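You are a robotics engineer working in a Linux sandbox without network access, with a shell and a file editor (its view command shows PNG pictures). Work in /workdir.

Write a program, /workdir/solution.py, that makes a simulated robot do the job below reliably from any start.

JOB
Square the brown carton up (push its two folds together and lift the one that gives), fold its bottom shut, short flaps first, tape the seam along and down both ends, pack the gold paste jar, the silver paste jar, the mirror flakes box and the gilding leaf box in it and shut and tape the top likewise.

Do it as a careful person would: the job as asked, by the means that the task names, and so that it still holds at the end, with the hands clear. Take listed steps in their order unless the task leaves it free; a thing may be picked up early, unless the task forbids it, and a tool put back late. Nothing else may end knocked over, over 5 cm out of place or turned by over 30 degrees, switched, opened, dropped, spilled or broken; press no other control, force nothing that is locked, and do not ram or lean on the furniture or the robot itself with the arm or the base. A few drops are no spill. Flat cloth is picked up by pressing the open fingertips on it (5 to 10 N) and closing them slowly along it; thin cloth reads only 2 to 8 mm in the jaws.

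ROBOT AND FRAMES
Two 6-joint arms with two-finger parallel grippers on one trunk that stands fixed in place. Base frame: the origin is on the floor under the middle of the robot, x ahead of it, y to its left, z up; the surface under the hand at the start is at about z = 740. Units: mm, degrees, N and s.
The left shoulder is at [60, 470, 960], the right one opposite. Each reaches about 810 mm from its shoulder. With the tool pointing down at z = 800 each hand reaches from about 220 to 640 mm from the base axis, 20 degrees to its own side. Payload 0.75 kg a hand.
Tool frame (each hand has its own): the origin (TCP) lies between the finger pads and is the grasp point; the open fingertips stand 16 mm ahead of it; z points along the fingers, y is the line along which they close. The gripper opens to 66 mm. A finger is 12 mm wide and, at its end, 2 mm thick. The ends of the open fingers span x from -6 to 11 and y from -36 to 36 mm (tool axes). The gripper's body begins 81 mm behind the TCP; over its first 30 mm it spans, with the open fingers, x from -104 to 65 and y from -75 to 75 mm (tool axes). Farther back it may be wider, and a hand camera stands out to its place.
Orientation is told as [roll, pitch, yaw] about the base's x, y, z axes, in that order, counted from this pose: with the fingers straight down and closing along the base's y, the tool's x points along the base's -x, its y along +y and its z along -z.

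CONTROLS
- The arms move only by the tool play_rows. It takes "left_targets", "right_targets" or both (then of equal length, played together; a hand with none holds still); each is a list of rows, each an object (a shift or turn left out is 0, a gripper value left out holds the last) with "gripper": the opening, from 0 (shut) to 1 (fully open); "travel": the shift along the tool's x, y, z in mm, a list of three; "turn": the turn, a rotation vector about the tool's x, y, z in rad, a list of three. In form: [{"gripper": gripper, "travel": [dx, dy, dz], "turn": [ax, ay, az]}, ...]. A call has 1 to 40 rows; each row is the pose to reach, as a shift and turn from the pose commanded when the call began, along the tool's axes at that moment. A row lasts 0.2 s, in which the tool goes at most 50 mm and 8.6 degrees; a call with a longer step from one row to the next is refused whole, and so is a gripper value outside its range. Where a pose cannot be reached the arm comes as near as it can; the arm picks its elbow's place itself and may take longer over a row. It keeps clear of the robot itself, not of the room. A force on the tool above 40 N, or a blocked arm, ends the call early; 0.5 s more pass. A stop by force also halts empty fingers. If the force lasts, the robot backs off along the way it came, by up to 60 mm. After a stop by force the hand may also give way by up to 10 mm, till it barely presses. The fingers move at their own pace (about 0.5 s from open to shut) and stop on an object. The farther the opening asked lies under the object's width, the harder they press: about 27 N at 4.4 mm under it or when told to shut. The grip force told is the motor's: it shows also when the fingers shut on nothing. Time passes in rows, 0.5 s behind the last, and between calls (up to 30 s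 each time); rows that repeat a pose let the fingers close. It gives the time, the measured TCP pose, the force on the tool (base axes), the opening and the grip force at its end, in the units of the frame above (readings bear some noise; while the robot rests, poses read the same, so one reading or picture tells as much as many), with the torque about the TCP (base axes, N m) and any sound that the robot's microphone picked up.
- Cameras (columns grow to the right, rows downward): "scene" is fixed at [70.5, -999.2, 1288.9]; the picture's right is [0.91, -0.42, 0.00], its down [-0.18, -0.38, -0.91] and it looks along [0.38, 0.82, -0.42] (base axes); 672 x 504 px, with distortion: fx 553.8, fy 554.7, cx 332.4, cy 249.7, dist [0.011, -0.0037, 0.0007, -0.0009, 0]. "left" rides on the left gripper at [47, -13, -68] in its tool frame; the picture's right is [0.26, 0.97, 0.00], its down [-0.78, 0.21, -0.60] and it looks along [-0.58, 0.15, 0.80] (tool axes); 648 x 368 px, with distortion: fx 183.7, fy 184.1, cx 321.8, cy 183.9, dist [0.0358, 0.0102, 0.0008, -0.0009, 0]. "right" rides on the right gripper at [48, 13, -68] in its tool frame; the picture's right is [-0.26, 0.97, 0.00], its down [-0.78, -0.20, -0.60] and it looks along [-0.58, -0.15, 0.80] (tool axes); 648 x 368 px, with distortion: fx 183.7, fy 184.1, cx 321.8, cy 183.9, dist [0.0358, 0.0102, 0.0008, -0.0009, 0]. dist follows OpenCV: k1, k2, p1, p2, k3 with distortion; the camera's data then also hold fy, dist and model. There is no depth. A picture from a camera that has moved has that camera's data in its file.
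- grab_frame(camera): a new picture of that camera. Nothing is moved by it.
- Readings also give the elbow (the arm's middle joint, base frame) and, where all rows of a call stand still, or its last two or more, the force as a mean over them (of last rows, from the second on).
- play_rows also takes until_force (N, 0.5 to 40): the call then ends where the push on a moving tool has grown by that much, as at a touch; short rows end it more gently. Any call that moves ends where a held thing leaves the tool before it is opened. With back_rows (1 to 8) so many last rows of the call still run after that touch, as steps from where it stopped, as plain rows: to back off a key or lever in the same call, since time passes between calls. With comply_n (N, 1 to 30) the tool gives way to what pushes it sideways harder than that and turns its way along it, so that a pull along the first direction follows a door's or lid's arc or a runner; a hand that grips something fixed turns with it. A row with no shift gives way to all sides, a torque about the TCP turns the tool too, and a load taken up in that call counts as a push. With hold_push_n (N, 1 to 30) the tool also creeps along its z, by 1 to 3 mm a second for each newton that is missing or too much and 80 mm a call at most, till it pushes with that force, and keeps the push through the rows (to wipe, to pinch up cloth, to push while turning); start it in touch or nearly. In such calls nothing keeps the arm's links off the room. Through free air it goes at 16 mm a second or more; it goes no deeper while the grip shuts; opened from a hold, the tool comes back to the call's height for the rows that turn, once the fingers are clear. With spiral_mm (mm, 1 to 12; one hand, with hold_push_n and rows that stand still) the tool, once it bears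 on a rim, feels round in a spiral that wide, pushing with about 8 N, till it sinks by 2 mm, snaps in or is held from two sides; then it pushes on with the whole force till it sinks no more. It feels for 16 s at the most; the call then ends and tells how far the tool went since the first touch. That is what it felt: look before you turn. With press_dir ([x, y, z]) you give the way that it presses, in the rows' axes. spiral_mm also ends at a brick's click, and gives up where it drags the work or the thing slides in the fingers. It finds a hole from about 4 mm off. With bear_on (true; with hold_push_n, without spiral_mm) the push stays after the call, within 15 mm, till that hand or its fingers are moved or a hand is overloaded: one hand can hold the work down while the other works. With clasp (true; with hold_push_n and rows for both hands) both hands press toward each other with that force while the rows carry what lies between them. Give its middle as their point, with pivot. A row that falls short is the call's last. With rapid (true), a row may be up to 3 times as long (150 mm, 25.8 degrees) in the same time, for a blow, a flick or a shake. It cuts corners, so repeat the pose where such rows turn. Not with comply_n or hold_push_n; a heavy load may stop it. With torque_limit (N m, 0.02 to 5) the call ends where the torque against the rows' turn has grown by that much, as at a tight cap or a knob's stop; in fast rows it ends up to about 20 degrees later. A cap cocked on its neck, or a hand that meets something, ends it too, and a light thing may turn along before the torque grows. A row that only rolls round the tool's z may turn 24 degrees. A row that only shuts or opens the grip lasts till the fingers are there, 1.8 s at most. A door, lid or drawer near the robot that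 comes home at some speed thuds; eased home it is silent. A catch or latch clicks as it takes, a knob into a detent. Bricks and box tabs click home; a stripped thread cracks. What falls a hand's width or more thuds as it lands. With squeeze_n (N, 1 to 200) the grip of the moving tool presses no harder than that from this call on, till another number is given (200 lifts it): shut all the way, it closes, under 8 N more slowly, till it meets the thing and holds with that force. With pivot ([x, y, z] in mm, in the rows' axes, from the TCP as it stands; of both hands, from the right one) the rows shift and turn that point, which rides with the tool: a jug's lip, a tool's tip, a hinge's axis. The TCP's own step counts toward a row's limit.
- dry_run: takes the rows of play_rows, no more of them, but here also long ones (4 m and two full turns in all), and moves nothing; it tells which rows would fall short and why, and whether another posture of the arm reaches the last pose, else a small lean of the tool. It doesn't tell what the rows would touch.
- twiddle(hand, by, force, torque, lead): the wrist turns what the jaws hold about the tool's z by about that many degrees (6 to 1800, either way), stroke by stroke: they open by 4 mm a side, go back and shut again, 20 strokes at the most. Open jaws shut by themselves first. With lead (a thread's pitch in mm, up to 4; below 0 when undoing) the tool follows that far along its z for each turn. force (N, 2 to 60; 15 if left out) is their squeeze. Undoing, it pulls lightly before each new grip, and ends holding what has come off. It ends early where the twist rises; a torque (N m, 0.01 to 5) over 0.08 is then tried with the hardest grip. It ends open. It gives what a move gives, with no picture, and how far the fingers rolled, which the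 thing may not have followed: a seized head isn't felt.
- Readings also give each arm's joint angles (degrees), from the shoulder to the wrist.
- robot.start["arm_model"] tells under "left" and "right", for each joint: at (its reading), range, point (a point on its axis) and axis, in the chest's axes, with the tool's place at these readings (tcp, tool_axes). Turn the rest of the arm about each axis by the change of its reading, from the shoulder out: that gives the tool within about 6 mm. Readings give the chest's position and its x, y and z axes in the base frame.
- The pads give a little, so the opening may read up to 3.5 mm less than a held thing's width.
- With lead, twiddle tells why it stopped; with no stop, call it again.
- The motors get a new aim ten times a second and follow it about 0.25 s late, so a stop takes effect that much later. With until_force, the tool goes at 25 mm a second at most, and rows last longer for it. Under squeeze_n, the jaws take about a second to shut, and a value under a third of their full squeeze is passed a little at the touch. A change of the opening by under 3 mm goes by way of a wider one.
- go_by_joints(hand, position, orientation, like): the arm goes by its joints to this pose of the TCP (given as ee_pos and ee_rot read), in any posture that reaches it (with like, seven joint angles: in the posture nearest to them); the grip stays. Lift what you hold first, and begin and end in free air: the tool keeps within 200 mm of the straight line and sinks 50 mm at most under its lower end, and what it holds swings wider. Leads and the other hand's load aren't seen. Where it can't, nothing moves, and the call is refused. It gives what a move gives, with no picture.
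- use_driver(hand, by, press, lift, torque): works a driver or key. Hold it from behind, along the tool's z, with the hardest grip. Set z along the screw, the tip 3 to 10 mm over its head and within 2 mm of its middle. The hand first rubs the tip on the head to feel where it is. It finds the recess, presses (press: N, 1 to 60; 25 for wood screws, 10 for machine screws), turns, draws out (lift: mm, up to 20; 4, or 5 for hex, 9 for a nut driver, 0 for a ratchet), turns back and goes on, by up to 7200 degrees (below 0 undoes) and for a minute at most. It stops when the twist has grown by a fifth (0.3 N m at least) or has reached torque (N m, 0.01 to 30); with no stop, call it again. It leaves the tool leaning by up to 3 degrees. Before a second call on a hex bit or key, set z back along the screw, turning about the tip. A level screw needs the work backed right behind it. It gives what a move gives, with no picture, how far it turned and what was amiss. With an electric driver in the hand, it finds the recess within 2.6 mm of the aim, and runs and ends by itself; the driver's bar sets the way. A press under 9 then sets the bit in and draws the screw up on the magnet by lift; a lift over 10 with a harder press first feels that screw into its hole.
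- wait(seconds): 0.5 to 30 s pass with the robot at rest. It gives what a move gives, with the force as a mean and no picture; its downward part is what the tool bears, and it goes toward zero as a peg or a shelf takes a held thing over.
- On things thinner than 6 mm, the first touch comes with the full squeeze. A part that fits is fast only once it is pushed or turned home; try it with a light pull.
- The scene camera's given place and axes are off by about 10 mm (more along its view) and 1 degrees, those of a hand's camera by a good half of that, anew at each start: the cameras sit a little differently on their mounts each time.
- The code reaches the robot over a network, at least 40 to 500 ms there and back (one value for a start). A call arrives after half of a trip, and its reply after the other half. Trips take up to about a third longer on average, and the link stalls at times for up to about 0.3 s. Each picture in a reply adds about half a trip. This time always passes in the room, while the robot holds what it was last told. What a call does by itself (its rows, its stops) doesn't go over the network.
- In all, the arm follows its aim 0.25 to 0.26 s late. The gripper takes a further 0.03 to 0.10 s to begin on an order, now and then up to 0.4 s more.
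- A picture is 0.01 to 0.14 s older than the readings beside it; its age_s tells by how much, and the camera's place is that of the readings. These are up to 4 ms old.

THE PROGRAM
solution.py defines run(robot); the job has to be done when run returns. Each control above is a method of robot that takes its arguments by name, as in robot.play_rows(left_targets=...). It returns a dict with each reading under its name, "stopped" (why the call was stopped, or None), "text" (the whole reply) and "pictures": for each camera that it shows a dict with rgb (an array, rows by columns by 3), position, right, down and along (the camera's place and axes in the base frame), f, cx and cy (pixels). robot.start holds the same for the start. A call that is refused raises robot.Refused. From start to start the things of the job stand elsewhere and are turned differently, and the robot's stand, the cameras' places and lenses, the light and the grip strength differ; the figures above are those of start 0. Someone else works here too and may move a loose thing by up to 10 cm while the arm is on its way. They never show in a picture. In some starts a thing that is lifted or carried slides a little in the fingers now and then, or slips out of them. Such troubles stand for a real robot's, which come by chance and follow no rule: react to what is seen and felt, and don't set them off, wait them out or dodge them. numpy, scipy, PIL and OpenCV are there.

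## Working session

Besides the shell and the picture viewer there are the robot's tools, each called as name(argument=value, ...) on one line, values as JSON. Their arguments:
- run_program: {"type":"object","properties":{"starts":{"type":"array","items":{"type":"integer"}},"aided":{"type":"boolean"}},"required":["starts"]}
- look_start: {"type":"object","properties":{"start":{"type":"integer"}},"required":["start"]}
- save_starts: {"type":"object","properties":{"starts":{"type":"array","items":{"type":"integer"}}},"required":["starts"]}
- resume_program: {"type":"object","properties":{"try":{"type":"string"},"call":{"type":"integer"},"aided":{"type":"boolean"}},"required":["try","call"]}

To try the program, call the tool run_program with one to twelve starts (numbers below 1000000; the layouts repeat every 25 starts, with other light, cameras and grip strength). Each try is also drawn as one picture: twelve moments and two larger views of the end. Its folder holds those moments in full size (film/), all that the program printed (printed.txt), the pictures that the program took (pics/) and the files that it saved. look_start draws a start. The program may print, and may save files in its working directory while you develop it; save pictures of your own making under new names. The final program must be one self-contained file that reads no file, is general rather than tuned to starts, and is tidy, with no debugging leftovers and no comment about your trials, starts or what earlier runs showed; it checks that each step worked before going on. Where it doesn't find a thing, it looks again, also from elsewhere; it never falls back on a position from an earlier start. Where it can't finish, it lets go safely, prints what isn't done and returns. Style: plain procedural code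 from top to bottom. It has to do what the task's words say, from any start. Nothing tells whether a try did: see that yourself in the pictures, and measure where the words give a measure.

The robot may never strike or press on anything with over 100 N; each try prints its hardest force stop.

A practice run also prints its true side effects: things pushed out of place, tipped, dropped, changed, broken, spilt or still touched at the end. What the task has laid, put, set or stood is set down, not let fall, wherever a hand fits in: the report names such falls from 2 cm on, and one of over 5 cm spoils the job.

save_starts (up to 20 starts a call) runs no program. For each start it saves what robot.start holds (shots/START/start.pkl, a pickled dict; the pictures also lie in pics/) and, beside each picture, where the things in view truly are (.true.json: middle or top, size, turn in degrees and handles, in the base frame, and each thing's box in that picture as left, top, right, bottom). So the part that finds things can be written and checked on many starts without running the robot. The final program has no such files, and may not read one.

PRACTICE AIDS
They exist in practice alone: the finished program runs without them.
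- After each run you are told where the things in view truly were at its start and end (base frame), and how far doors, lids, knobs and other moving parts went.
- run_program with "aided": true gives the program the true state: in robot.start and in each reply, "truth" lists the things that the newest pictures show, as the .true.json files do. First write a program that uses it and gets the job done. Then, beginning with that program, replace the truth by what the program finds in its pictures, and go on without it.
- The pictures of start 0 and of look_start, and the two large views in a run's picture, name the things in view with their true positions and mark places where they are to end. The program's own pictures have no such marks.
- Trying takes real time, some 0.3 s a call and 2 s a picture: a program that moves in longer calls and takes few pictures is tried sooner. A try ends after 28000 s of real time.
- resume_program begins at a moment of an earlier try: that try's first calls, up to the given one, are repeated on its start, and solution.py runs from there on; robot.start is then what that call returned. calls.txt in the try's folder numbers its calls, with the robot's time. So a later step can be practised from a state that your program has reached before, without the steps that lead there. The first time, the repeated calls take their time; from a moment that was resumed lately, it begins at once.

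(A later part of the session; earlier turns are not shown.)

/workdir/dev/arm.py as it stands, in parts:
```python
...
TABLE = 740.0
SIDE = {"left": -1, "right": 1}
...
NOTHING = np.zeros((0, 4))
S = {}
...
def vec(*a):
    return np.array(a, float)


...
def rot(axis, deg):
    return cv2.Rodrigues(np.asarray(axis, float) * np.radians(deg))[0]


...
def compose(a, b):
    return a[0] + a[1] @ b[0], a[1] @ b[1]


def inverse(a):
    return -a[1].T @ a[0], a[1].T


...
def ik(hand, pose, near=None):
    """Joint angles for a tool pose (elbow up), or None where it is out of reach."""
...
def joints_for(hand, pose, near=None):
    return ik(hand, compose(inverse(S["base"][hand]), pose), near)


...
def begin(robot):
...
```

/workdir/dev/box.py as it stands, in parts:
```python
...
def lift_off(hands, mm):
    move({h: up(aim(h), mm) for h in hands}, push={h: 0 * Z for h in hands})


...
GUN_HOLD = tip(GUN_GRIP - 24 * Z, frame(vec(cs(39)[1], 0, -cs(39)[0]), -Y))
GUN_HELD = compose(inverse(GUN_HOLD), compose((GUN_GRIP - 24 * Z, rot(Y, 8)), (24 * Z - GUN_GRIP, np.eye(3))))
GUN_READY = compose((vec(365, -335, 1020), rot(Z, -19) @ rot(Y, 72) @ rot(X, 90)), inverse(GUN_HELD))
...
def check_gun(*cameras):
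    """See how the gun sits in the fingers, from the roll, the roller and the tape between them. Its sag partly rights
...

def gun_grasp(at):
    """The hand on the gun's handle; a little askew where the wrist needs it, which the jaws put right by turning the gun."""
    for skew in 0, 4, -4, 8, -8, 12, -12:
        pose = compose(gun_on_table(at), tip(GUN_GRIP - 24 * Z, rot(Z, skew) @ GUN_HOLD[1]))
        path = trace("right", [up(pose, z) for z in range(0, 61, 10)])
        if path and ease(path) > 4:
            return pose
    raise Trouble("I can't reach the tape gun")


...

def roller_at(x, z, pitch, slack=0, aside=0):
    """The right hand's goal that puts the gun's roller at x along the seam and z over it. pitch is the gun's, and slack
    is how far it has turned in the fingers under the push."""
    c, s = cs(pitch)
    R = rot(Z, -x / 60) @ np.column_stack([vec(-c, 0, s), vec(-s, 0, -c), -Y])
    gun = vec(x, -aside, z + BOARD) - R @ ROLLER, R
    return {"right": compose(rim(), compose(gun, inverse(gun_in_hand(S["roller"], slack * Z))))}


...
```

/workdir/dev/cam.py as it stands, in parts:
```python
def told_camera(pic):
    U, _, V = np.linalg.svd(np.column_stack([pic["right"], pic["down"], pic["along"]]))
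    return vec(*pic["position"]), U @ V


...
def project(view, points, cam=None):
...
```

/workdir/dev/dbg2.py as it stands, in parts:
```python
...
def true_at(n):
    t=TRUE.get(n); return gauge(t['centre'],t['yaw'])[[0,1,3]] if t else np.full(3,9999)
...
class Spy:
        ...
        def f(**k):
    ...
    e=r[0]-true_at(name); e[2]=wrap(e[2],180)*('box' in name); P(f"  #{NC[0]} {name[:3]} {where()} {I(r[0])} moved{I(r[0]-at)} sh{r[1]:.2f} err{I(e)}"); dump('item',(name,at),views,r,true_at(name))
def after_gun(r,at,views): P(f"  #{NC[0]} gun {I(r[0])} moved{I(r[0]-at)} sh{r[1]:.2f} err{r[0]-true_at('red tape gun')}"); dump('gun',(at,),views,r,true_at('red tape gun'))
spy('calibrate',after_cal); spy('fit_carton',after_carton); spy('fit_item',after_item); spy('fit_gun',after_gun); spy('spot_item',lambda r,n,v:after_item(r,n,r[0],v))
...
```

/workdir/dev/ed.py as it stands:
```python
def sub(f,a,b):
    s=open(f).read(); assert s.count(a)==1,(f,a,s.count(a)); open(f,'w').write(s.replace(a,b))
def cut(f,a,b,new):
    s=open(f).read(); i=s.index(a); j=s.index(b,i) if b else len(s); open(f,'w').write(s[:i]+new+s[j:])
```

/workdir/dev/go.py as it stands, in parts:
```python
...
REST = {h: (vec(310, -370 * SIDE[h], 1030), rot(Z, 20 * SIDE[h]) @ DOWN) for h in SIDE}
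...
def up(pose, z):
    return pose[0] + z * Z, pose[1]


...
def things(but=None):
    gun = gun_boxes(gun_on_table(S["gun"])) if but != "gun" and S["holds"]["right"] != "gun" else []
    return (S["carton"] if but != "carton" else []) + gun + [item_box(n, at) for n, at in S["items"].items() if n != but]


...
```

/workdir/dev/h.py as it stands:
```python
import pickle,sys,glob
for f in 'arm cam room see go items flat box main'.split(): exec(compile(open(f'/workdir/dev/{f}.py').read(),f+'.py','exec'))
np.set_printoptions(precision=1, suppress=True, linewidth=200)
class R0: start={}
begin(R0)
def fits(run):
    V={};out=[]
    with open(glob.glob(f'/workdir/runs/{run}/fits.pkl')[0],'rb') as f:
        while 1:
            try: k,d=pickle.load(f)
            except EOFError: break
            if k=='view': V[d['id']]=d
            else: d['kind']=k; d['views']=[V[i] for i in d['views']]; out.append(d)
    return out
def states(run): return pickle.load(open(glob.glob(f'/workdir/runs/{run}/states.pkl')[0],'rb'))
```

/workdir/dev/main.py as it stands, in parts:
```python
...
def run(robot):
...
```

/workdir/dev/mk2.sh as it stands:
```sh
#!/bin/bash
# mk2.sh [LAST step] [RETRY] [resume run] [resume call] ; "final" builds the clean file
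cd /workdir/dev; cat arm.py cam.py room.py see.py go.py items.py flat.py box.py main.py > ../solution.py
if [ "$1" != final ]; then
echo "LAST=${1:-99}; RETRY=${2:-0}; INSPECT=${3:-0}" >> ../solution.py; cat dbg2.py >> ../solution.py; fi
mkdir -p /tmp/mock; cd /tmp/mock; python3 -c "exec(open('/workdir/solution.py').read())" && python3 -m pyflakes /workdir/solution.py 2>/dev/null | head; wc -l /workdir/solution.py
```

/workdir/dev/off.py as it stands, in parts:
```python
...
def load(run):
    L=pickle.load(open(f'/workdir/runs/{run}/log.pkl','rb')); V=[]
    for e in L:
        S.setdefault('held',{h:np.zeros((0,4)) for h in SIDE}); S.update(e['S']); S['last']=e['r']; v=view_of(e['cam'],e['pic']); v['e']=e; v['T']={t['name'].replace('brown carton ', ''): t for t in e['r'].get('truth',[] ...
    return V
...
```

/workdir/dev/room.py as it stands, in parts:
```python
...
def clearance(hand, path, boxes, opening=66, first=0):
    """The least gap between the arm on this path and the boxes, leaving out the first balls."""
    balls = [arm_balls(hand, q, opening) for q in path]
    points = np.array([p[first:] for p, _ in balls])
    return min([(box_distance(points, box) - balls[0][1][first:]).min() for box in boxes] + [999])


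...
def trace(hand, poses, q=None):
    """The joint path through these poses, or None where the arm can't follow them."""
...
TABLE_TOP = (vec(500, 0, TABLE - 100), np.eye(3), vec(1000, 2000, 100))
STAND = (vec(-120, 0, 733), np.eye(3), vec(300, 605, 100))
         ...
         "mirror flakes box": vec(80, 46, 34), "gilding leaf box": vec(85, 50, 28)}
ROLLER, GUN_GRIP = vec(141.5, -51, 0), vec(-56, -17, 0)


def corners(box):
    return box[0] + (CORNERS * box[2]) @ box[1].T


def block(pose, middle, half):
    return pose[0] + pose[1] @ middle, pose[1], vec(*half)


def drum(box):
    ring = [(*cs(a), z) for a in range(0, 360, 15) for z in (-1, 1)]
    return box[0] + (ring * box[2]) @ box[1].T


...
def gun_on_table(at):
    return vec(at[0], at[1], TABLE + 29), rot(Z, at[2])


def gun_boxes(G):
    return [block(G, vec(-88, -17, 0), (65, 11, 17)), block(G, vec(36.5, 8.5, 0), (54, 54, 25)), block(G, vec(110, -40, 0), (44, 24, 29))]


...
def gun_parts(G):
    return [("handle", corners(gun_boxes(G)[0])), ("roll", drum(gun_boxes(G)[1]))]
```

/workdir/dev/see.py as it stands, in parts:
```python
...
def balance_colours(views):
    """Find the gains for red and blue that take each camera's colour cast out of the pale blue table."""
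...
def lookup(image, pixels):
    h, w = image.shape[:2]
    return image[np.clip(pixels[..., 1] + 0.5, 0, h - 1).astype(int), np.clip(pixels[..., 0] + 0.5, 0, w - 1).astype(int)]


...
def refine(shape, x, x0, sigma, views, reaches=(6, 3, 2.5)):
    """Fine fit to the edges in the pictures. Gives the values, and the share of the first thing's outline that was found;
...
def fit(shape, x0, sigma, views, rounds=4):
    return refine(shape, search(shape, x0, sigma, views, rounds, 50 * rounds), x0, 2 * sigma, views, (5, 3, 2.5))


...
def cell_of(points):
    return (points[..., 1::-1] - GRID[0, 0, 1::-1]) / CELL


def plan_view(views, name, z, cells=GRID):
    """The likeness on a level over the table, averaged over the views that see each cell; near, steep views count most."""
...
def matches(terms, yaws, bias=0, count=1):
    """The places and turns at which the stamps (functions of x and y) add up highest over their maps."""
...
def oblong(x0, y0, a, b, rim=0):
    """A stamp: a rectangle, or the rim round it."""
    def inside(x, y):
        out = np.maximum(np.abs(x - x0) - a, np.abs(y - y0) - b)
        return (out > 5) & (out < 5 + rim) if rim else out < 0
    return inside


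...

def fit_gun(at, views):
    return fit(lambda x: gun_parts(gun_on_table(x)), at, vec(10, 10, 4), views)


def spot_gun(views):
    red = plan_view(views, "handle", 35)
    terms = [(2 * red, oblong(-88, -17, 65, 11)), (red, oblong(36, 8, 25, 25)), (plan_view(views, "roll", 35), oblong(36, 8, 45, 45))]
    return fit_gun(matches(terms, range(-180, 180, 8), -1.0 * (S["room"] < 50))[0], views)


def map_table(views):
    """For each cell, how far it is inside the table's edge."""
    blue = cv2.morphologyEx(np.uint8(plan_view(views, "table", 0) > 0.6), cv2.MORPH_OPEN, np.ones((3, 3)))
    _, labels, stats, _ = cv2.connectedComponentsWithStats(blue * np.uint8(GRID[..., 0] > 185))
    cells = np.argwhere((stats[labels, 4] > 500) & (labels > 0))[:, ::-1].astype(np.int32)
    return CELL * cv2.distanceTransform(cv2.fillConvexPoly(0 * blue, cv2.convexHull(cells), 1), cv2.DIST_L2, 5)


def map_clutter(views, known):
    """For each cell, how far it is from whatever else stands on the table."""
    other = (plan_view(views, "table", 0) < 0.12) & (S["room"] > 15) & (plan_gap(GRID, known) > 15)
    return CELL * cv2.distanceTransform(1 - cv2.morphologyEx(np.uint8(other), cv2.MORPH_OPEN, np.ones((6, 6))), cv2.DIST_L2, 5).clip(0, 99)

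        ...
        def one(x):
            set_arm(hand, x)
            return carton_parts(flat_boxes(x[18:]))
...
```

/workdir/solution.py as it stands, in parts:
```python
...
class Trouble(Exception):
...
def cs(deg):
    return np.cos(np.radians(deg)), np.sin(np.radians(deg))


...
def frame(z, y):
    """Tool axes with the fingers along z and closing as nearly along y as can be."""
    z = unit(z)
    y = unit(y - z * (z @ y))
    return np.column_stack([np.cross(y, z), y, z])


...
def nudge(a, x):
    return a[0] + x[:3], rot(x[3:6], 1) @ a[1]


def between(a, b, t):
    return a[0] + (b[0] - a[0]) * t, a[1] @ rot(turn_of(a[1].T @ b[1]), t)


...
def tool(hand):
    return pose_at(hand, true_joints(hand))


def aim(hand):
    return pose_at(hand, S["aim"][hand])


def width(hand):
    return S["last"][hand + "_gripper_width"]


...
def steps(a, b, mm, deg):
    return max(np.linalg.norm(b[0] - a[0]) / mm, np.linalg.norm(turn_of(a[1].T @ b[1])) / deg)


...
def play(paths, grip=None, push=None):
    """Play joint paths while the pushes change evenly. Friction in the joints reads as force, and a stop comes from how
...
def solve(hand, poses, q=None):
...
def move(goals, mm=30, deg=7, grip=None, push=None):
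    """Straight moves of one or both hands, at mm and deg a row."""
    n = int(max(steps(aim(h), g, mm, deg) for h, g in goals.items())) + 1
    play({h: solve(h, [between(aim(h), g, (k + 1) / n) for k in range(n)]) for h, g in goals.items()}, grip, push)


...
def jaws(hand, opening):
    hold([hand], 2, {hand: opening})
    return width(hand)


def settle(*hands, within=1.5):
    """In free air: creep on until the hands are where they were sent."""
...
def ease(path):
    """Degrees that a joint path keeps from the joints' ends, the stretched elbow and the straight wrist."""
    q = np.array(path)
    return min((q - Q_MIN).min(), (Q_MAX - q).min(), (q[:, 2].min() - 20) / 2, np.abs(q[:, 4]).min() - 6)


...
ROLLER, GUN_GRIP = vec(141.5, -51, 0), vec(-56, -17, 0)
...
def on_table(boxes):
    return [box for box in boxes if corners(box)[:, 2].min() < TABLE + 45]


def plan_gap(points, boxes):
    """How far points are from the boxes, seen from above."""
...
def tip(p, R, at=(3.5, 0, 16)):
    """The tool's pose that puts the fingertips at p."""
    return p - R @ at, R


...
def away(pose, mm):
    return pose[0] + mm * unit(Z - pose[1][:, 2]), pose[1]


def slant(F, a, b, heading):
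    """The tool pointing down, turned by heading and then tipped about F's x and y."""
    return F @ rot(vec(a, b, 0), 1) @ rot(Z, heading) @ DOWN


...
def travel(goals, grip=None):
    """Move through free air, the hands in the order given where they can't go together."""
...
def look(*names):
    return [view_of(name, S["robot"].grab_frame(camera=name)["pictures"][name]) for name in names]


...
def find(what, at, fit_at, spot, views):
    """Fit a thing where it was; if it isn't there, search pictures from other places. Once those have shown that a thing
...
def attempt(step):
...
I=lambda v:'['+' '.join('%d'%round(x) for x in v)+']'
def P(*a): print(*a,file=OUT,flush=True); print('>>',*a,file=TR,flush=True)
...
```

View /workdir/v/a.png

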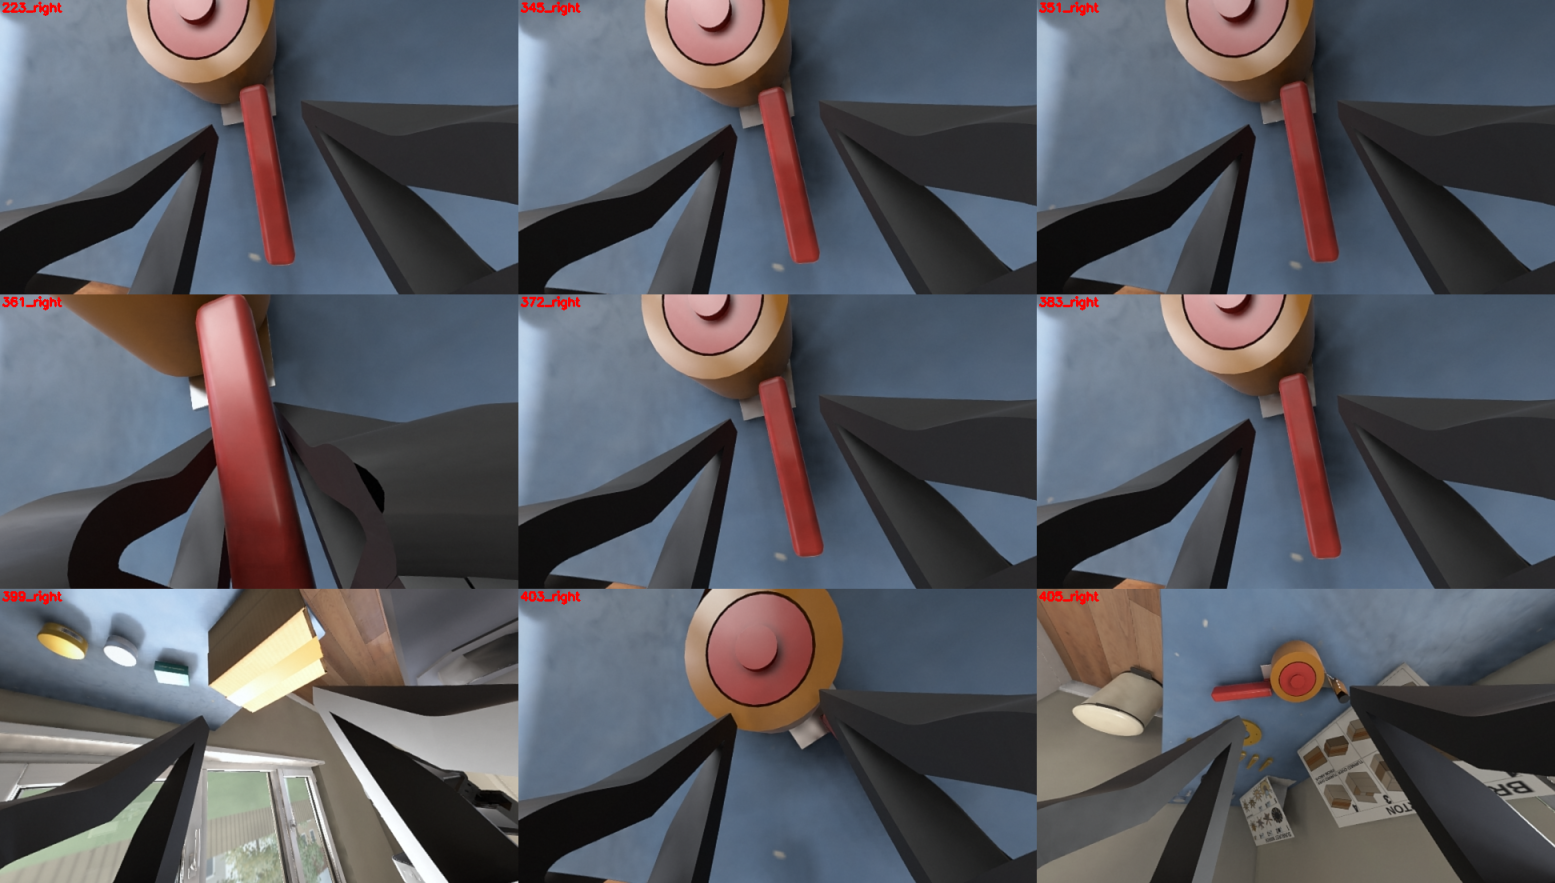

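```bash
cd /workdir/dev; cat > pv.py <<'E'
import os; os.environ['OMP_NUM_THREADS']=os.environ['OPENBLAS_NUM_THREADS']='1'
exec(open('h.py').read())
import json
def setup(run,k=0):
    global SEAT
    F=fits(run); d=[d for d in F if d['kind']=='gun'][k]; begin(R0); S.update(d['S']); SEAT={v['name']:v['seat'] for v in F[0]['views']}
def pviews(run,*names,w=66):
    V=[];arms={}
    for n in names:
        j=json.load(open(f'/workdir/runs/{run}/pics/{n}.json')); c=n.split('_')[1]
        v=dict(j,name=c,rgb=cv2.imread(f'/workdir/runs/{run}/pics/{n}.png')[...,::-1].copy(),seat=SEAT[c]); V.append(v)
        if c in SIDE: v['q'],v['width']=arms[c]=ik(c,compose(told_camera(j),inverse(SEAT[c]))),w
    for v in V: v['arms']={h:a for h,a in arms.items() if h!=v['name']} or {'left':(joints_for('left',REST['left']),66)}
    return V
def draw(views,parts):
    o=[]
    for v in views:
        a=v['rgb'][...,::-1].copy()
        for _,p in parts: cv2.polylines(a,[cv2.convexHull(project(v,p).astype(np.int32))],True,(0,255,0))
        o.append(cv2.resize(a,(520,295)))
    return np.hstack(o)
E
cat > t32.py <<'E'
exec(open('pv.py').read())
setup('074_start418',1); r='071_start418'
A=pviews(r,'403_right',w=53); B=pviews(r,'405_right','406_left','407_scene')
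for V in A+B,B,B[:1]: print(spot_gun(V),fit_gun(vec(486,-651,40),V))
print(lookup(S['room'],cell_of(vec(486,-651,0))))
x=spot_gun(A+B)[0]
cv2.imwrite('/workdir/v/a.png',np.vstack([draw(A+B[::2],gun_parts(gun_on_table(x))),cv2.resize(cv2.cvtColor(np.hstack([np.uint8(S['room']).clip(0,127)*2,np.uint8(S['clutter']).clip(0,127)*2]),cv2.COLOR_GRAY2BGR),(1560,400))]))
E
python3 t32.py
```

```text
(array([ 484.9, -652.7,   39.4]), np.float64(0.26582278481012656)) (array([ 484.9, -652.7,   39.4]), np.float64(0.26582278481012656))
(array([ 485.2, -652.5,   39.4]), np.float64(0.26582278481012656)) (array([ 485.2, -652.4,   39.4]), np.float64(0.26582278481012656))
(array([ 485.1, -652.6,   39.4]), np.float64(0.4358974358974359)) (array([ 485.1, -652.6,   39.4]), np.float64(0.4358974358974359))
210
```

View /workdir/v/a.png

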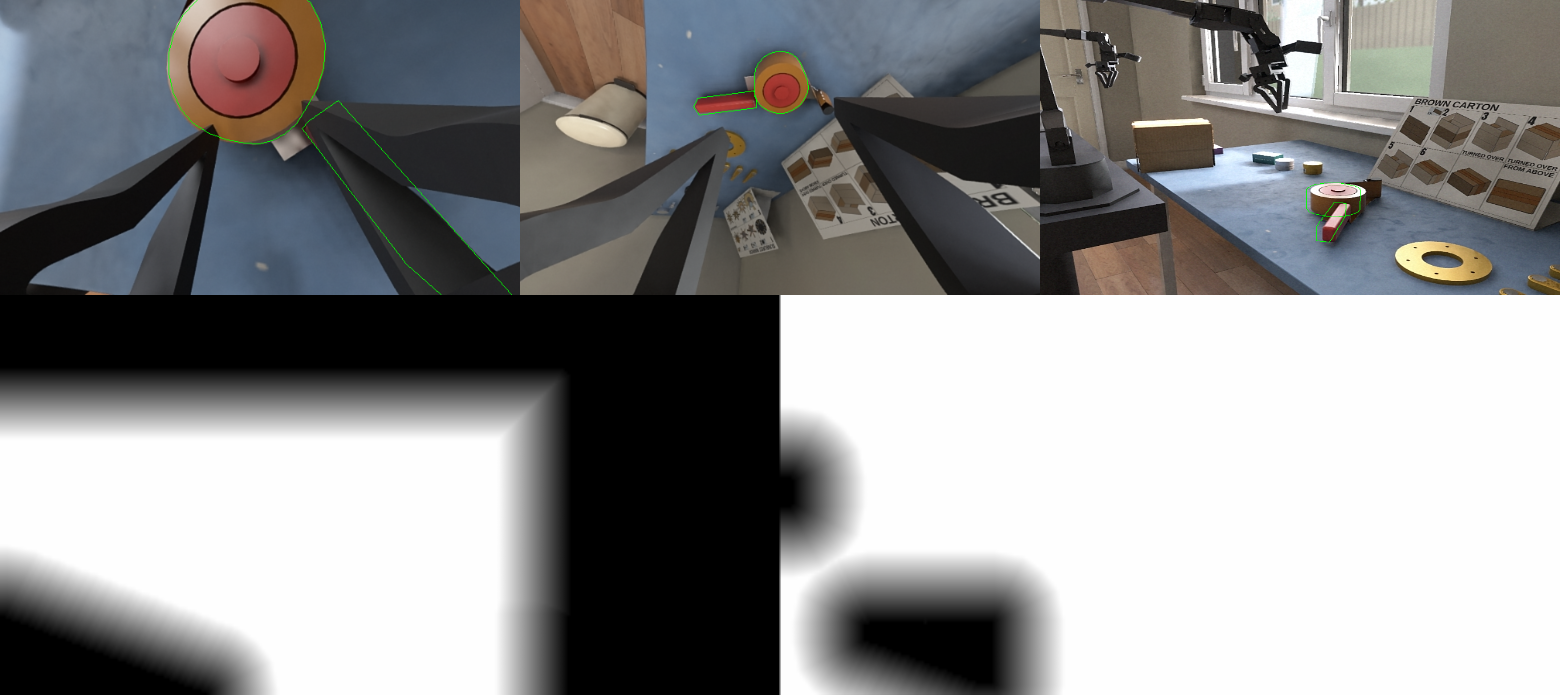

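```bash
cd /workdir/dev; grep -n 'gun' arm.py cam.py go.py items.py flat.py main.py | cut -c1-150; python3 - <<'E'
exec(open('ed.py').read())
sub('room.py','''ROLLER, GUN_GRIP = vec(141.5, -51, 0), vec(-56, -17, 0)
''','''ROLLER, GUN_HUB, GUN_GRIP = vec(141.5, -51, 0), vec(36.5, 8.5, 0), vec(-56, -17, 0)
# How the tape gun can rest, as the height of its middle and its axes: flat on its side plate, or on edge in three ways.
GUN_RESTS = [(29, np.eye(3))] + [(z, rot(Y, pitch) @ rot(X, 90)) for z, pitch in ((87.5, 129.6), (48.9, 200.9), (45.4, -6.6))]
''')
sub('room.py','''    return vec(at[0], at[1], TABLE + 29), rot(Z, at[2])
''','''    """at holds the gun's place and turn, and the number of the way it rests."""
    z, R = GUN_RESTS[int(at[3])]
    return vec(at[0], at[1], TABLE + z), rot(Z, at[2]) @ R
''')
sub('room.py','block(G, vec(36.5, 8.5, 0), (54','block(G, GUN_HUB, (54')
cut('see.py','def fit_gun','def map_table','''def fit_gun(at, views):
    """The gun's place from a guess, and how well the outlines of its rounded handle and its roll bear this out."""
    def shape(x):
        (p, R, half), roll_box, _ = gun_boxes(gun_on_table([*x, at[3]]))
        return [("handle", np.vstack([corners((p, R, half - 2.5 * (1 - axis))) for axis in np.eye(3)])), ("roll", drum(roll_box))]
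    near = [view for view in views if view["name"] in SIDE]
    x, share = fit(shape, at[:3], vec(10, 10, 4), near)
    return np.r_[x, at[3]], np.sqrt(share * refine(lambda v: shape(v)[::-1], x, x, vec(1, 1, 1), near, [2.5])[1])


def spot_gun(views):
    fits = []
    for rest, (z, R) in enumerate(GUN_RESTS):
        marks = [("handle", R @ vec(x, -17, 0), 9) for x in (-135, -50)] + [("roll", R @ GUN_HUB, 20 if rest else 40)]
        terms = [(plan_view(views, name, z + p[2]), oblong(*p[:2], half, half)) for name, p, half in marks]
        fits += [fit_gun(np.r_[at, rest], views) for at in matches(terms, range(-180, 180, 6), -1.0 * (S["room"] < 30), 2)]
        if max(share for _, share in fits) > 0.6:
            break
    return max(fits, key=lambda f: f[1])


''')
sub('dbg2.py',"err{r[0]-true_at('red tape gun')}","err{r[0][:3]-true_at('red tape gun')}")
E
cat > t33.py <<'E'
exec(open('pv.py').read())
from multiprocessing import Pool
import time
def job(run):
    F=fits(run); out=[]
    for k,d in enumerate([d for d in F if d['kind']=='gun']):
        begin(R0); S.update(d['S']); S['gun']=np.r_[d['r'][0],0]
        if not S['gain']: balance_colours(F[0]['views'])
        t=time.time()
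        x,s=spot_gun(d['views']) if k==0 else fit_gun(np.r_[d['args'][0],0],d['views'])
        pose=compose(gun_on_table(x), GUN_HOLD); path=trace('right',[pose,up(pose,60)]); S['held']['right']=NOTHING
        c=[clearance('right',path,[TABLE_TOP],53,12),clearance('right',path,[STAND],53),clearance('right',path,things('gun'),53)] if path else [99]*3
        out.append([int(run[9:]),k,100*d['r'][1],100*s,*(x[:3]-d['r'][0]),x[3],time.time()-t,*c])
    return out
runs=[d.split('/')[-2] for d in sorted(glob.glob('/workdir/runs/06[1-9]*/fits.pkl')+glob.glob('/workdir/runs/07*/fits.pkl'))]
a=np.array(sum(Pool(2).imap(job,runs),[])); print(len(runs),len(a))
for m in a[:,1]==0,a[:,1]>0: print(np.percentile(a[m,2:],[0,2,10,50,90,100],0))
print(a[(a[:,3]<50)|(abs(a[:,4:7]).max(1)>3)|(a[:,9:].min(1)<3)])
E
time python3 t33.py
```

```text
go.py:37:    gun = gun_boxes(gun_on_table(S["gun"])) if but != "gun" and S["holds"]["right"] != "gun" else []
go.py:38:    return (S["carton"] if but != "carton" else []) + gun + [item_box(n, at) for n, at in S["items"].items() if n != but]
go.py:126:    S["gun"] = spot_gun(views)[0]
items.py:135:            & (plan_gap(ends, things(name)) > 46) & (plan_gap(ends, gun_boxes(gun_on_table(S["gun"]))) > 100)).all(0)
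flat.py:37:    """How far the flat carton lying here is from the tape gun and the other things that have to stay put."""
flat.py:39:    return min(lookup(S["clutter"], cell_of(rim)).min(), plan_gap(rim, gun_boxes(gun_on_table(S["gun"]))).min())
flat.py:51:        if not path or ease(path) < 4 + spare / 3 or clearance(hand, path[:4], gun_boxes(gun_on_table(S["gun"])) + [STAND], 10) < 4 + spare
main.py:10:        if S["holds"][hand] == "gun":
main.py:11:            put_gun_back()
56 295
[[ 39.4  31.6  -0.9  -2.3  -2.    0.    3.4  15.2   2.7  55.1]
 [ 47.8  58.1  -0.7  -0.7  -1.5   0.    3.5  15.2   3.   55.1]
 [ 49.5  64.   -0.4  -0.1  -1.    0.    4.1  15.2  10.   55.7]
 [ 58.   75.5  -0.1   0.3  -0.6   0.    4.4  15.2  99.   99. ]
 [ 69.   82.    0.1   0.7   0.1   0.    4.7  99.  120.7 172.3]
 [ 93.5  94.3   2.    1.2   4.4   0.   16.3  99.  132.2 254.6]]
[[  0.    0.   -9.5 -38.6  -7.9   0.    0.1  15.2   1.3  99. ]
 [  4.3   0.   -3.7  -1.6  -1.    0.    0.1  15.2   5.   99. ]
 [ 41.9  22.   -1.9  -1.1  -0.7   0.    0.1  15.2  18.7  99. ]
 [ 55.8  37.7  -0.8  -0.1  -0.3   0.    0.1  15.2  99.  326.7]
 [ 67.4  60.5   0.1   0.3   0.1   0.    0.1  99.  129.  448.9]
 [ 90.7  88.7   1.6   3.5   3.9   0.    0.3  99.  151.7 479.7]]
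[[106.    1.   44.2 ...  15.2  28.3 449.2]
 [106.    2.   46.5 ...  15.2  29.7 447.4]
 [106.    3.   48.8 ...  15.2  29.1 466.9]
 ...
 [418.   12.   53.5 ...  15.2 129.  440.8]
 [418.   13.   53.5 ...  15.2 127.9 457.7]
 [418.   14.   58.1 ...  15.2 121.2 455. ]]
real	2m24.782s
user	4m26.766s
sys	0m7.337s
```

```bash
cd /workdir/dev; grep -n -A22 'def fit_gun' see.py | head -30; cat > t34.py <<'E'
exec(open('pv.py').read())
from multiprocessing import Pool
def job(run):
    F=fits(run); out=[]
    for k,d in enumerate([d for d in F if d['kind']=='gun'][:5]):
        begin(R0); S.update(d['S'])
        if not S['gain']: balance_colours(F[0]['views'])
        if np.linalg.norm(d['r'][0][:2]-d['true'][:2])>12: continue
        near=[v for v in d['views'] if v['name'] in SIDE]; r=[k,d['r'][1]]
        for cham in 0,1.5,2.5,4:
            def shape(x):
                (p, R, half), roll_box, _ = gun_boxes(gun_on_table([*x, 0]))
                return [("handle", np.vstack([corners((p, R, half - cham * (1 - axis))) for axis in np.eye(3)])), ("roll", drum(roll_box))]
            x,s=fit(shape,d['args'][0],vec(10,10,4),near); r+=[s,refine(lambda v: shape(v)[::-1], x, x, vec(1, 1, 1), near, [2.5])[1]]
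        out.append(r)
    return out
runs=[d.split('/')[-2] for d in sorted(glob.glob('/workdir/runs/06[3-9]*/fits.pkl')+glob.glob('/workdir/runs/07*/fits.pkl'))]
a=np.array(sum(Pool(2).imap(job,runs),[])); print(len(runs),len(a))
for m in a[:,0]==0,a[:,0]>0: print(100*np.percentile(a[m,1:],[0,2,10,50,90,100],0))
E
time python3 t34.py
```

```text
319:def fit_gun(at, views):
320-    """The gun's place from a guess, and how well the outlines of its rounded handle and its roll bear this out."""
321-    def shape(x):
322-        (p, R, half), roll_box, _ = gun_boxes(gun_on_table([*x, at[3]]))
323-        return [("handle", np.vstack([corners((p, R, half - 2.5 * (1 - axis))) for axis in np.eye(3)])), ("roll", drum(roll_box))]
324-    near = [view for view in views if view["name"] in SIDE]
325-    x, share = fit(shape, at[:3], vec(10, 10, 4), near)
326-    return np.r_[x, at[3]], np.sqrt(share * refine(lambda v: shape(v)[::-1], x, x, vec(1, 1, 1), near, [2.5])[1])
327-
328-
329-def spot_gun(views):
330-    fits = []
331-    for rest, (z, R) in enumerate(GUN_RESTS):
332-        marks = [("handle", R @ vec(x, -17, 0), 9) for x in (-135, -50)] + [("roll", R @ GUN_HUB, 20 if rest else 40)]
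333-        terms = [(plan_view(views, name, z + p[2]), oblong(*p[:2], half, half)) for name, p, half in marks]
334-        fits += [fit_gun(np.r_[at, rest], views) for at in matches(terms, range(-180, 180, 6), -1.0 * (S["room"] < 30), 2)]
335-        if max(share for _, share in fits) > 0.6:
336-            break
337-    return max(fits, key=lambda f: f[1])
338-
339-
340-def map_table(views):
341-    """For each cell, how far it is inside the table's edge."""
34 150
[[39.4 50.6 18.5 59.  18.5 61.4 14.8 65.1 14.8]
 [44.1 52.4 37.1 59.4 36.6 63.  35.1 68.3 35.9]
 [50.6 55.1 57.9 64.  57.8 67.4 58.6 80.1 57.8]
 [56.4 62.9 68.8 73.5 69.5 80.4 69.3 86.8 69.5]
 [64.7 68.5 78.  78.6 77.5 86.4 77.8 92.9 77.8]
 [70.4 78.3 81.3 84.  81.6 88.  81.6 94.2 81. ]]
[[ 5.3 37.2  0.   2.   4.2  2.   4.   2.1  0. ]
 [35.9 39.5  4.1 42.7  4.3 48.8  4.5 51.2  4.2]
 [41.9 42.2  8.3 48.8  8.7 53.5  8.7 55.8 11.1]
 [55.8 55.8 27.3 62.2 28.6 65.1 25.  69.8 25.9]
 [65.1 65.1 58.2 72.1 58.2 72.1 56.4 83.7 56.4]
 [69.8 69.8 86.6 86.4 86.4 94.2 85.1 95.7 86.6]]
real	0m56.881s
user	1m44.320s
sys	0m3.712s
```

```bash
cd /workdir/dev; python3 - <<'E'
exec(open('ed.py').read())
sub('see.py','half - 2.5 * (1 - axis)','half - 4 * (1 - axis)')
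sub('see.py','np.sqrt(share * refine(lambda v: shape(v)[::-1], x, x, vec(1, 1, 1), near, [2.5])[1])','0.75 * share + 0.25 * refine(lambda v: shape(v)[::-1], x, x, vec(1, 1, 1), near, [2.5])[1]')
sub('see.py','for _, share in fits) > 0.6:','for _, share in fits) > 0.68:')
E
ls ../runs/071_start412/pics | grep png | awk -F_ '$1>298 && $1<312' | tr '\n' ' '
cat > t32.py <<'E'
exec(open('pv.py').read())
import time
o=[]
f0=fit_gun
def fit_gun(at,v):
    r=f0(at,v); print('  ',at,r[0],round(r[1],2)); return r
for s,r,names in ('074_start418','071_start418',('405_right','406_left','407_scene')),('074_start412','071_start412',('301_right','302_left','303_scene')),('074_start412','071_start412',('561_right','562_left','563_scene')),('074_start412','071_start412',('703_right','704_left','705_scene')):
    setup(s,1); V=pviews(r,*names); t=time.time(); x,sh=spot_gun(V); print(x,sh,time.time()-t); o.append(draw(V,gun_parts(gun_on_table(x))))
cv2.imwrite('/workdir/v/a.png',np.vstack(o))
E
python3 t32.py
```

```text
299_right.png 301_right.png 302_left.png 303_scene.png 305_right.png 306_left.png 307_scene.png 309_left.png 310_right.png 311_scene.png    [ 485. -650.   42.    0.] [ 484.6 -652.3   38.4    0. ] 0.85
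   [ 525. -615.   42.    0.] [ 513.8 -629.4   38.4    0. ] 0.43
[ 484.6 -652.3   38.4    0. ] 0.8549654305468258 1.4660990238189697
   [ 520. -300.  162.    0.] [ 520.8 -300.   163.5    0. ] 0.19
   [ 555. -260.  150.    0.] [ 539.9 -255.7  148.9    0. ] 0.09
   [ 450. -300.  -90.    1.] [ 461.4 -302.5  -92.6    1. ] 0.54
   [ 510. -330. -138.    1.] [ 513.9 -334.3 -143.     1. ] 0.18
   [ 505. -310.   -6.    2.] [ 533.8 -309.6   -2.5    2. ] 0.18
   [ 405. -240.  -54.    2.] [ 405. -240.  -54.    2.] 0.0
   [ 405. -240.  132.    3.] [ 405. -240.  132.    3.] 0.0
   [ 525. -300. -180.    3.] [ 546.9 -308.9 -181.3    3. ] 0.17
[ 461.4 -302.5  -92.6    1. ] 0.5357142857142857 5.504337549209595
   [ 475. -405.   78.    0.] [ 483.  -398.7   72.5    0. ] 0.42
   [ 525. -405.   54.    0.] [ 505.7 -409.    61.3    0. ] 0.26
   [ 445. -430.  162.    1.] [ 448.7 -434.2  164.6    1. ] 0.26
   [ 415. -360. -126.    1.] [ 413.9 -355.4 -124.6    1. ] 0.15
   [ 450. -410.  -84.    2.] [ 462.6 -412.8  -88.6    2. ] 0.77
   [ 500. -405. -108.    2.] [ 462.7 -412.9  -88.6    2. ] 0.76
[ 462.6 -412.8  -88.6    2. ] 0.7683982683982684 3.4242308139801025
   [ 465. -390.   78.    0.] [ 448.1 -398.2   80.6    0. ] 0.03
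   [ 505. -480.  -66.    0.] [ 492.1 -462.2  -70.9    0. ] 0.35
   [ 370. -305.  156.    1.] [ 400.8 -289.3  153.1    1. ] 0.05
   [ 455. -350.  162.    1.] [ 438.5 -369.4  160.1    1. ] 0.1
   [ 470. -415.  -96.    2.] [ 464.  -417.8  -91.6    2. ] 0.09
   [ 415. -350.  -54.    2.] [ 396.4 -349.6  -60.4    2. ] 0.25
   [ 465. -395.  102.    3.] [ 465.7 -400.5   95.9    3. ] 0.08
   [ 420. -355.  132.    3.] [ 441.7 -347.2  131.7    3. ] 0.01
[ 492.1 -462.2  -70.9    0. ] 0.34598214285714285 5.283797979354858
```

View /workdir/v/a.png

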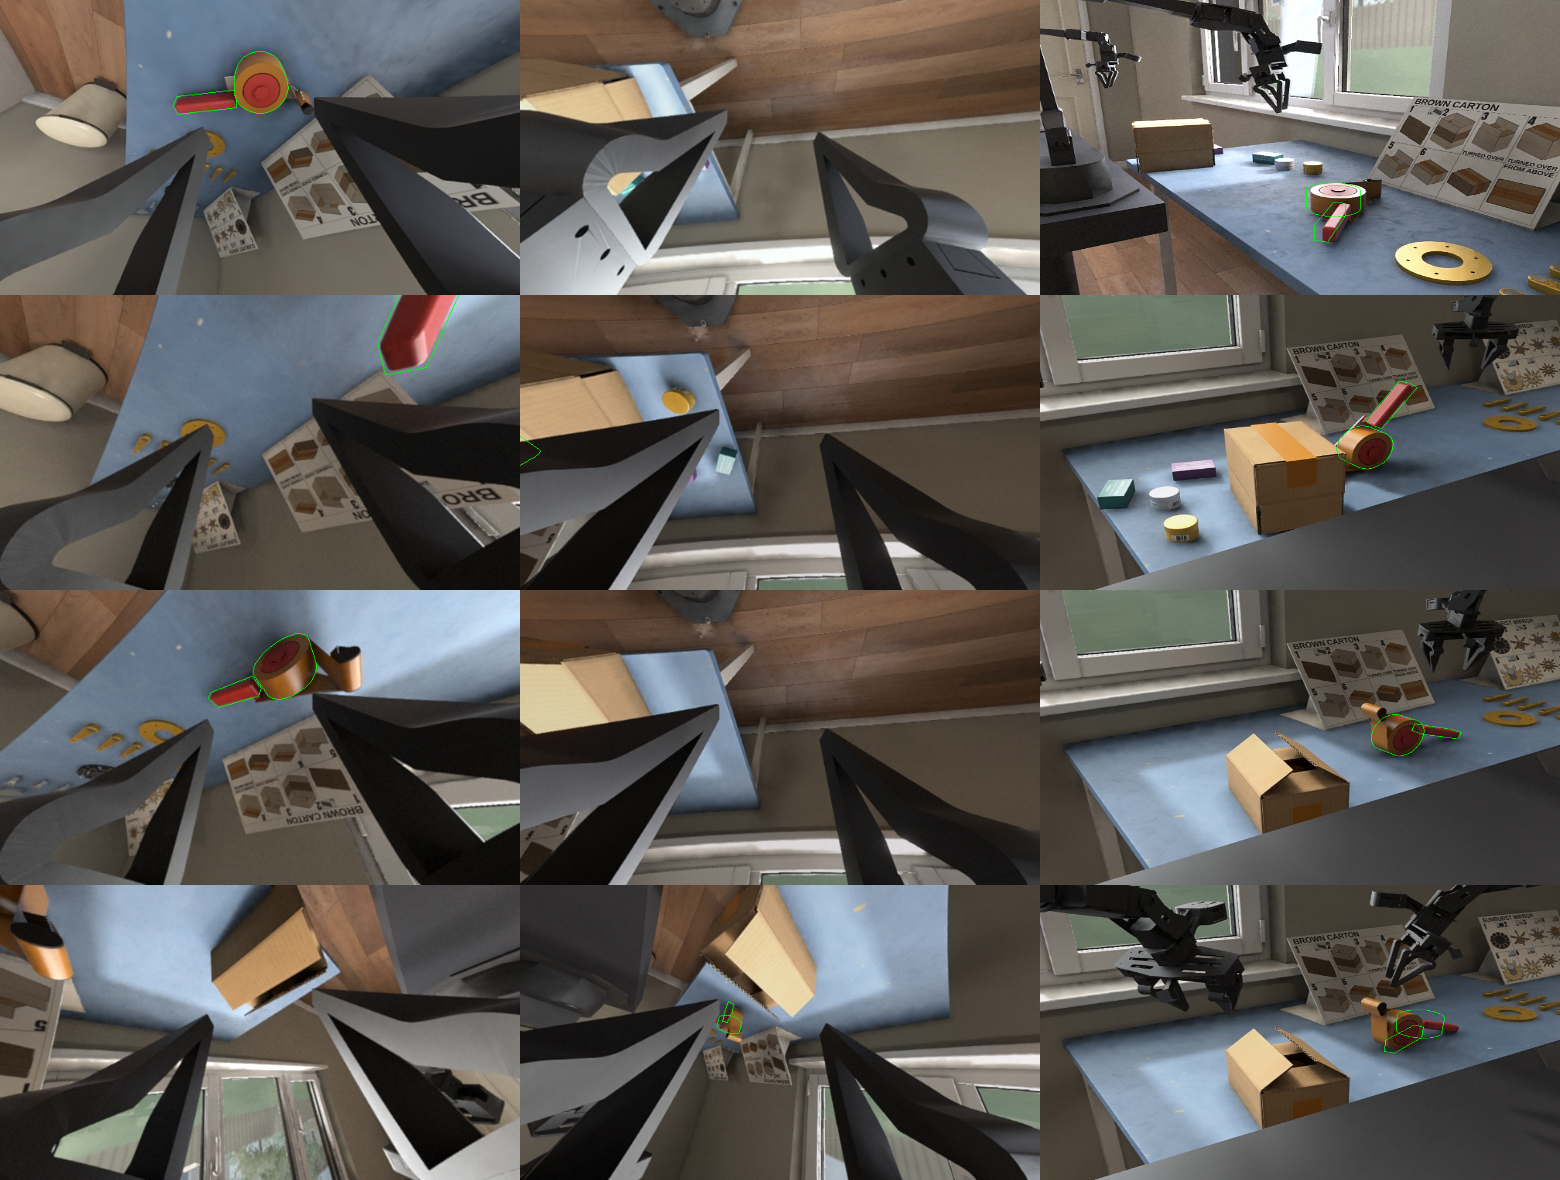

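```bash
cd /workdir/dev; python3 - <<'E'
exec(open('ed.py').read())
sub('see.py','''            break
    return max(fits, key=lambda f: f[1])


def map_table''','''            break
    at, share = max(fits, key=lambda f: f[1])
    return at, share - 0.15


def map_table''')
sub('see.py','''def spot_gun(views):
''','''def spot_gun(views):
    """Search the table for the gun, however it rests; the best of so many guesses has to match better than a single one."""
''')
cut('box.py','def gun_grasp','def roller_at','''def find_gun(views):
    S["gun"] = find("tape gun", S["gun"], fit_gun, spot_gun, views)


def gun_grasp(at, off=0):
    """The hand on the gun's handle or so far off it, if it can get there; a little askew where the wrist needs it, which
    the jaws put right by turning the gun."""
    for skew in 0, 4, -4, 8, -8, 12, -12:
        *poses, pose = [compose(gun_on_table(at), tip(GUN_GRIP + (z - 24) * Z, rot(Z, skew) @ GUN_HOLD[1])) for z in (*range(0, 61, 10), off)]
        path = trace("right", poses)
        if path and ease(path) > 4 and (S["holds"]["right"] or min(clearance("right", path, things("gun") + [STAND], 53),
                                                                   clearance("right", path, [TABLE_TOP], first=12)) > -5):
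            return pose
    return None


def tip_gun():
    """Push the gun, which stands on edge, over onto its side plate."""
    p, R = gun_on_table(S["gun"])
    for lean, heading in product((-15, 0, -30, 15), range(0, 360, 30)):
        poses = [tip(p + R @ (GUN_HUB + z * Z) + 30 * Z, slant(rot(Z, S["gun"][2]), -lean, 0, heading)) for z in (58, 30, 0, -24)]
        path = trace("right", [up(poses[0], 90), up(poses[0], 45), *poses, up(poses[-1], 60)])
        if path and ease(path) > 4 and min(clearance("right", path[:3], things(), 0), clearance("right", path, things("gun") + [STAND], 0)) > 8:
            travel({"right": up(poses[0], 90)}, {"right": 0})
            move({"right": poses[0]}, mm=15)
            move({"right": poses[-1]}, mm=4)
            return lift_off(["right"], 60)
    raise Trouble("I can't right the fallen tape gun")


def plan_slew():
    """The hand's poses on the handle, from above, that draw and turn the lying gun to where it can be taken; and that place."""
    at, boxes = S["gun"], things("gun")
    hub = gun_boxes(gun_on_table(at))[1][0]
    for turn, dx, dy in sorted(product(range(-270, 271, 30), range(-150, 151, 50), range(-150, 151, 50)), key=lambda way: np.abs(way).sum()):
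        shifts = np.linspace(0 * X, vec(dx, dy, turn), 25)
        places = [np.r_[(hub + shift - rot(Z, at[2] + shift[2]) @ GUN_HUB)[:2], at[2] + shift[2], 0] for shift in shifts]
        if lookup(S["room"], cell_of(hub + shifts[-1])) < 70 or not all(gun_grasp(places[-1] + (0, 0, off, 0)) for off in (-15, 0, 15)):
            continue
        rims = np.array([np.vstack([drum(box)[::4] for box in gun_boxes(gun_on_table(place))]) for place in places])
        gaps = np.min([plan_gap(rims, on_table(boxes)), lookup(S["clutter"], cell_of(rims))], (0, 2))
        if gaps[1:].min() < min(gaps[0], 10) - 1 or gaps[-1] < 10:
            continue
        for lean, side in product((90, 65, 115, 50, 130), (-1, 1)):
            poses = [compose(gun_on_table(place), tip(GUN_GRIP - 12 * Z, frame(vec(cs(lean)[0], 0, -cs(lean)[1]), side * Y))) for place in places]
            path = trace("right", [up(poses[0], 60), *poses, up(poses[-1], 60)])
            if path and ease(path) > 2 and clearance("right", path, boxes + [STAND], 53) > 5:
                return poses, places[-1]
    raise Trouble("I can't reach the tape gun")


def slew_gun():
    poses, to = plan_slew()
    travel({"right": up(poses[0], 60)}, {"right": 0.8})
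    settle("right", within=3)
    move({"right": poses[0]}, mm=8)
    if 17 < jaws("right", 0) < 27:
        play({"right": solve("right", [between(a, b, t) for a, b in zip(poses, poses[1:]) for t in (0.5, 1)])})
        S["gun"] = to
    jaws("right", 0.8)
    lift_off(["right"], 60)


def reach_for_gun():
    """Bring the open jaws round the handle. Gives False if the gun had to be put right first or has been moved meanwhile."""
    if not gun_grasp(S["gun"]):
        find_gun([])
    if not gun_grasp(S["gun"]):
        (tip_gun if S["gun"][3] else slew_gun)()
        find_gun([])
        return False
    travel({"right": gun_grasp(S["gun"], 62)}, {"right": 0.8})
    for off, nearer in (62, 48), (48, 34):
        find_gun(look("right"))
        pose = gun_grasp(S["gun"], off)
        if not pose or steps(aim("right"), pose, 10, 9) > 1:
            return False
        move({"right": gun_grasp(S["gun"], nearer)}, mm=15)
        settle("right", within=3)
    for off, mm in (10, 8), (0, 4):
        move({"right": gun_grasp(S["gun"], off)}, mm=mm)
        if steps(tool("right"), aim("right"), 11, 9) > 1:
            raise Trouble("the fingers met something on their way to the tape gun")
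        settle("right")
    return True


def take_gun():
    if not any(reach_for_gun() for _ in range(7)):
        raise Trouble("I can't get at the tape gun")
    if not 17 < jaws("right", 0) < 27:
        jaws("right", 0.8)
        raise Trouble("I didn't get hold of the tape gun")
    S.setdefault("gun's place", S["gun"] * (1, 1, 1, 0))
    S["holds"]["right"], S["slid"], S["roller"] = "gun", np.zeros(3), np.zeros(3)
    p, R = GUN_HELD
    S["load"]["right"], S["point"]["right"] = (0.45, p + 20 * R[:, 0]), p + R @ ROLLER
    S["held"]["right"] = np.array([np.r_[p + R @ vec(x, y, 0), r] for x, y, r in ((-135, -17, 22), (36, 8, 58), (125, -40, 36))])
    move({"right": up(aim("right"), 50)}, mm=7)
    check_gun("right", "scene")
    if S["gun"][3]:
        raise Trouble("the fallen tape gun has to be laid down and taken anew")


def put_gun_back():
    at = S["gun's place"]
    if width("right") > 12:
        pose = nudge(gun_grasp(at), np.r_[2 * Z - rot(Z, at[2]) @ S["slid"], 0, 0, 0])
        if aim("right")[0][2] > TABLE + 220:
            travel({"right": GUN_READY})
        travel({"right": up(pose, 62)})
        move({"right": up(pose, 35)}, mm=8)
        S["load"]["right"] = 0.2, S["load"]["right"][1]
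        move({"right": pose}, mm=5)
    else:
        p, R = compose(aim("right"), GUN_HELD)
        at = vec(p[0], p[1], np.degrees(np.arctan2(R[1, 0], R[0, 0])), 0)
    S["gun"], S["holds"]["right"], S["held"]["right"] = at, None, NOTHING
    S["load"]["right"], S["point"]["right"] = (0.0, np.zeros(3)), np.zeros(3)
    jaws("right", 0.8)
    lift_off(["right"], 62)
    find_gun(look("right"))


''')
E
cat > exp_gun.py <<'E'


def experiment():
    if len(S["gun"])==3: S["gun"]=np.r_[S["gun"],0]
    def cycle(): take_gun(); put_gun_back()
    def drop(name,G):
        P('== DROP',name)
        why=attempt(take_gun)
        if why: P('FAILED take',why); raise Halt
        travel({"right":GUN_READY})
        if G: travel({"right":compose(G,inverse(GUN_HELD))})
        with suppress(Trouble): jaws("right",0.8)
        with suppress(Trouble): move({"right":away(aim("right"),45)}); jaws("right",0)
        first=[1]
        def step():
            if first: first.pop(); raise Trouble("dropped")
            try: cycle()
            except Exception as e: P('TROUBLE',repr(e),[(f.name,f.lineno) for f in traceback.extract_tb(e.__traceback__)][1:7]); raise
        why=attempt(step); P('== RESULT',name,why,I(S["gun"]),I(S["gun's place"]))
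        if why: raise Halt
    for name,G in SCEN: drop(name,G)
E
cat > mkx.sh <<'E'
#!/bin/bash
cd /workdir/dev; ./mk2.sh 99 1 0; cat exp_gun.py >> ../solution.py; echo "SCEN=$1" >> ../solution.py
E
chmod +x mkx.sh; ./mkx.sh '[("ready",None),("half",(vec(430,-430,930),rot(Z,0)@rot(Y,40)@rot(X,50))),("ready2",(vec(420,-340,990),rot(Z,-19)@rot(Y,100)@rot(X,90)))]'; grep '==' ../runs/074_start412/out.txt | cut -c1-50
```

```text
2267 /workdir/solution.py
== #2 2s look the table over C[446 -203 -70 2 6 0]
== #27 43s square the carton up C[453 -201 -70 2 6
== #93 184s stand it bottom up C[412 -155 -88 88 7
== #108 218s fold the bottom shut C[379 -28 -20 94
== #173 328s tape the bottom C[391 -42 -12 90 116 
== #243 481s turn it over C[391 -43 -12 90 116 0] 
== #260 521s open the top C[376 -32 -19 90 47 0] B
== #273 545s pack the gold paste jar C[373 -33 -18
== #308 600s pack the silver paste jar C[373 -33 -
== #339 649s pack the mirror flakes box C[373 -32 
== #355 674s pack the mirror flakes box C[373 -32 
== #391 736s pack the gilding leaf box C[373 -32 -
== #423 798s fold the top shut C[373 -32 -18 90 47
== #475 902s tape the top C[371 -31 -12 90 47 0] B
```

```bash
cd /workdir; tail -3 solution.py | cut -c1-200; grep -c 'def reach_for_gun' solution.py
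```

```text
        if why: raise Halt
    for name,G in SCEN: drop(name,G)
SCEN=[("ready",None),("half",(vec(430,-430,930),rot(Z,0)@rot(Y,40)@rot(X,50))),("ready2",(vec(420,-340,990),rot(Z,-19)@rot(Y,100)@rot(X,90)))]
1
```

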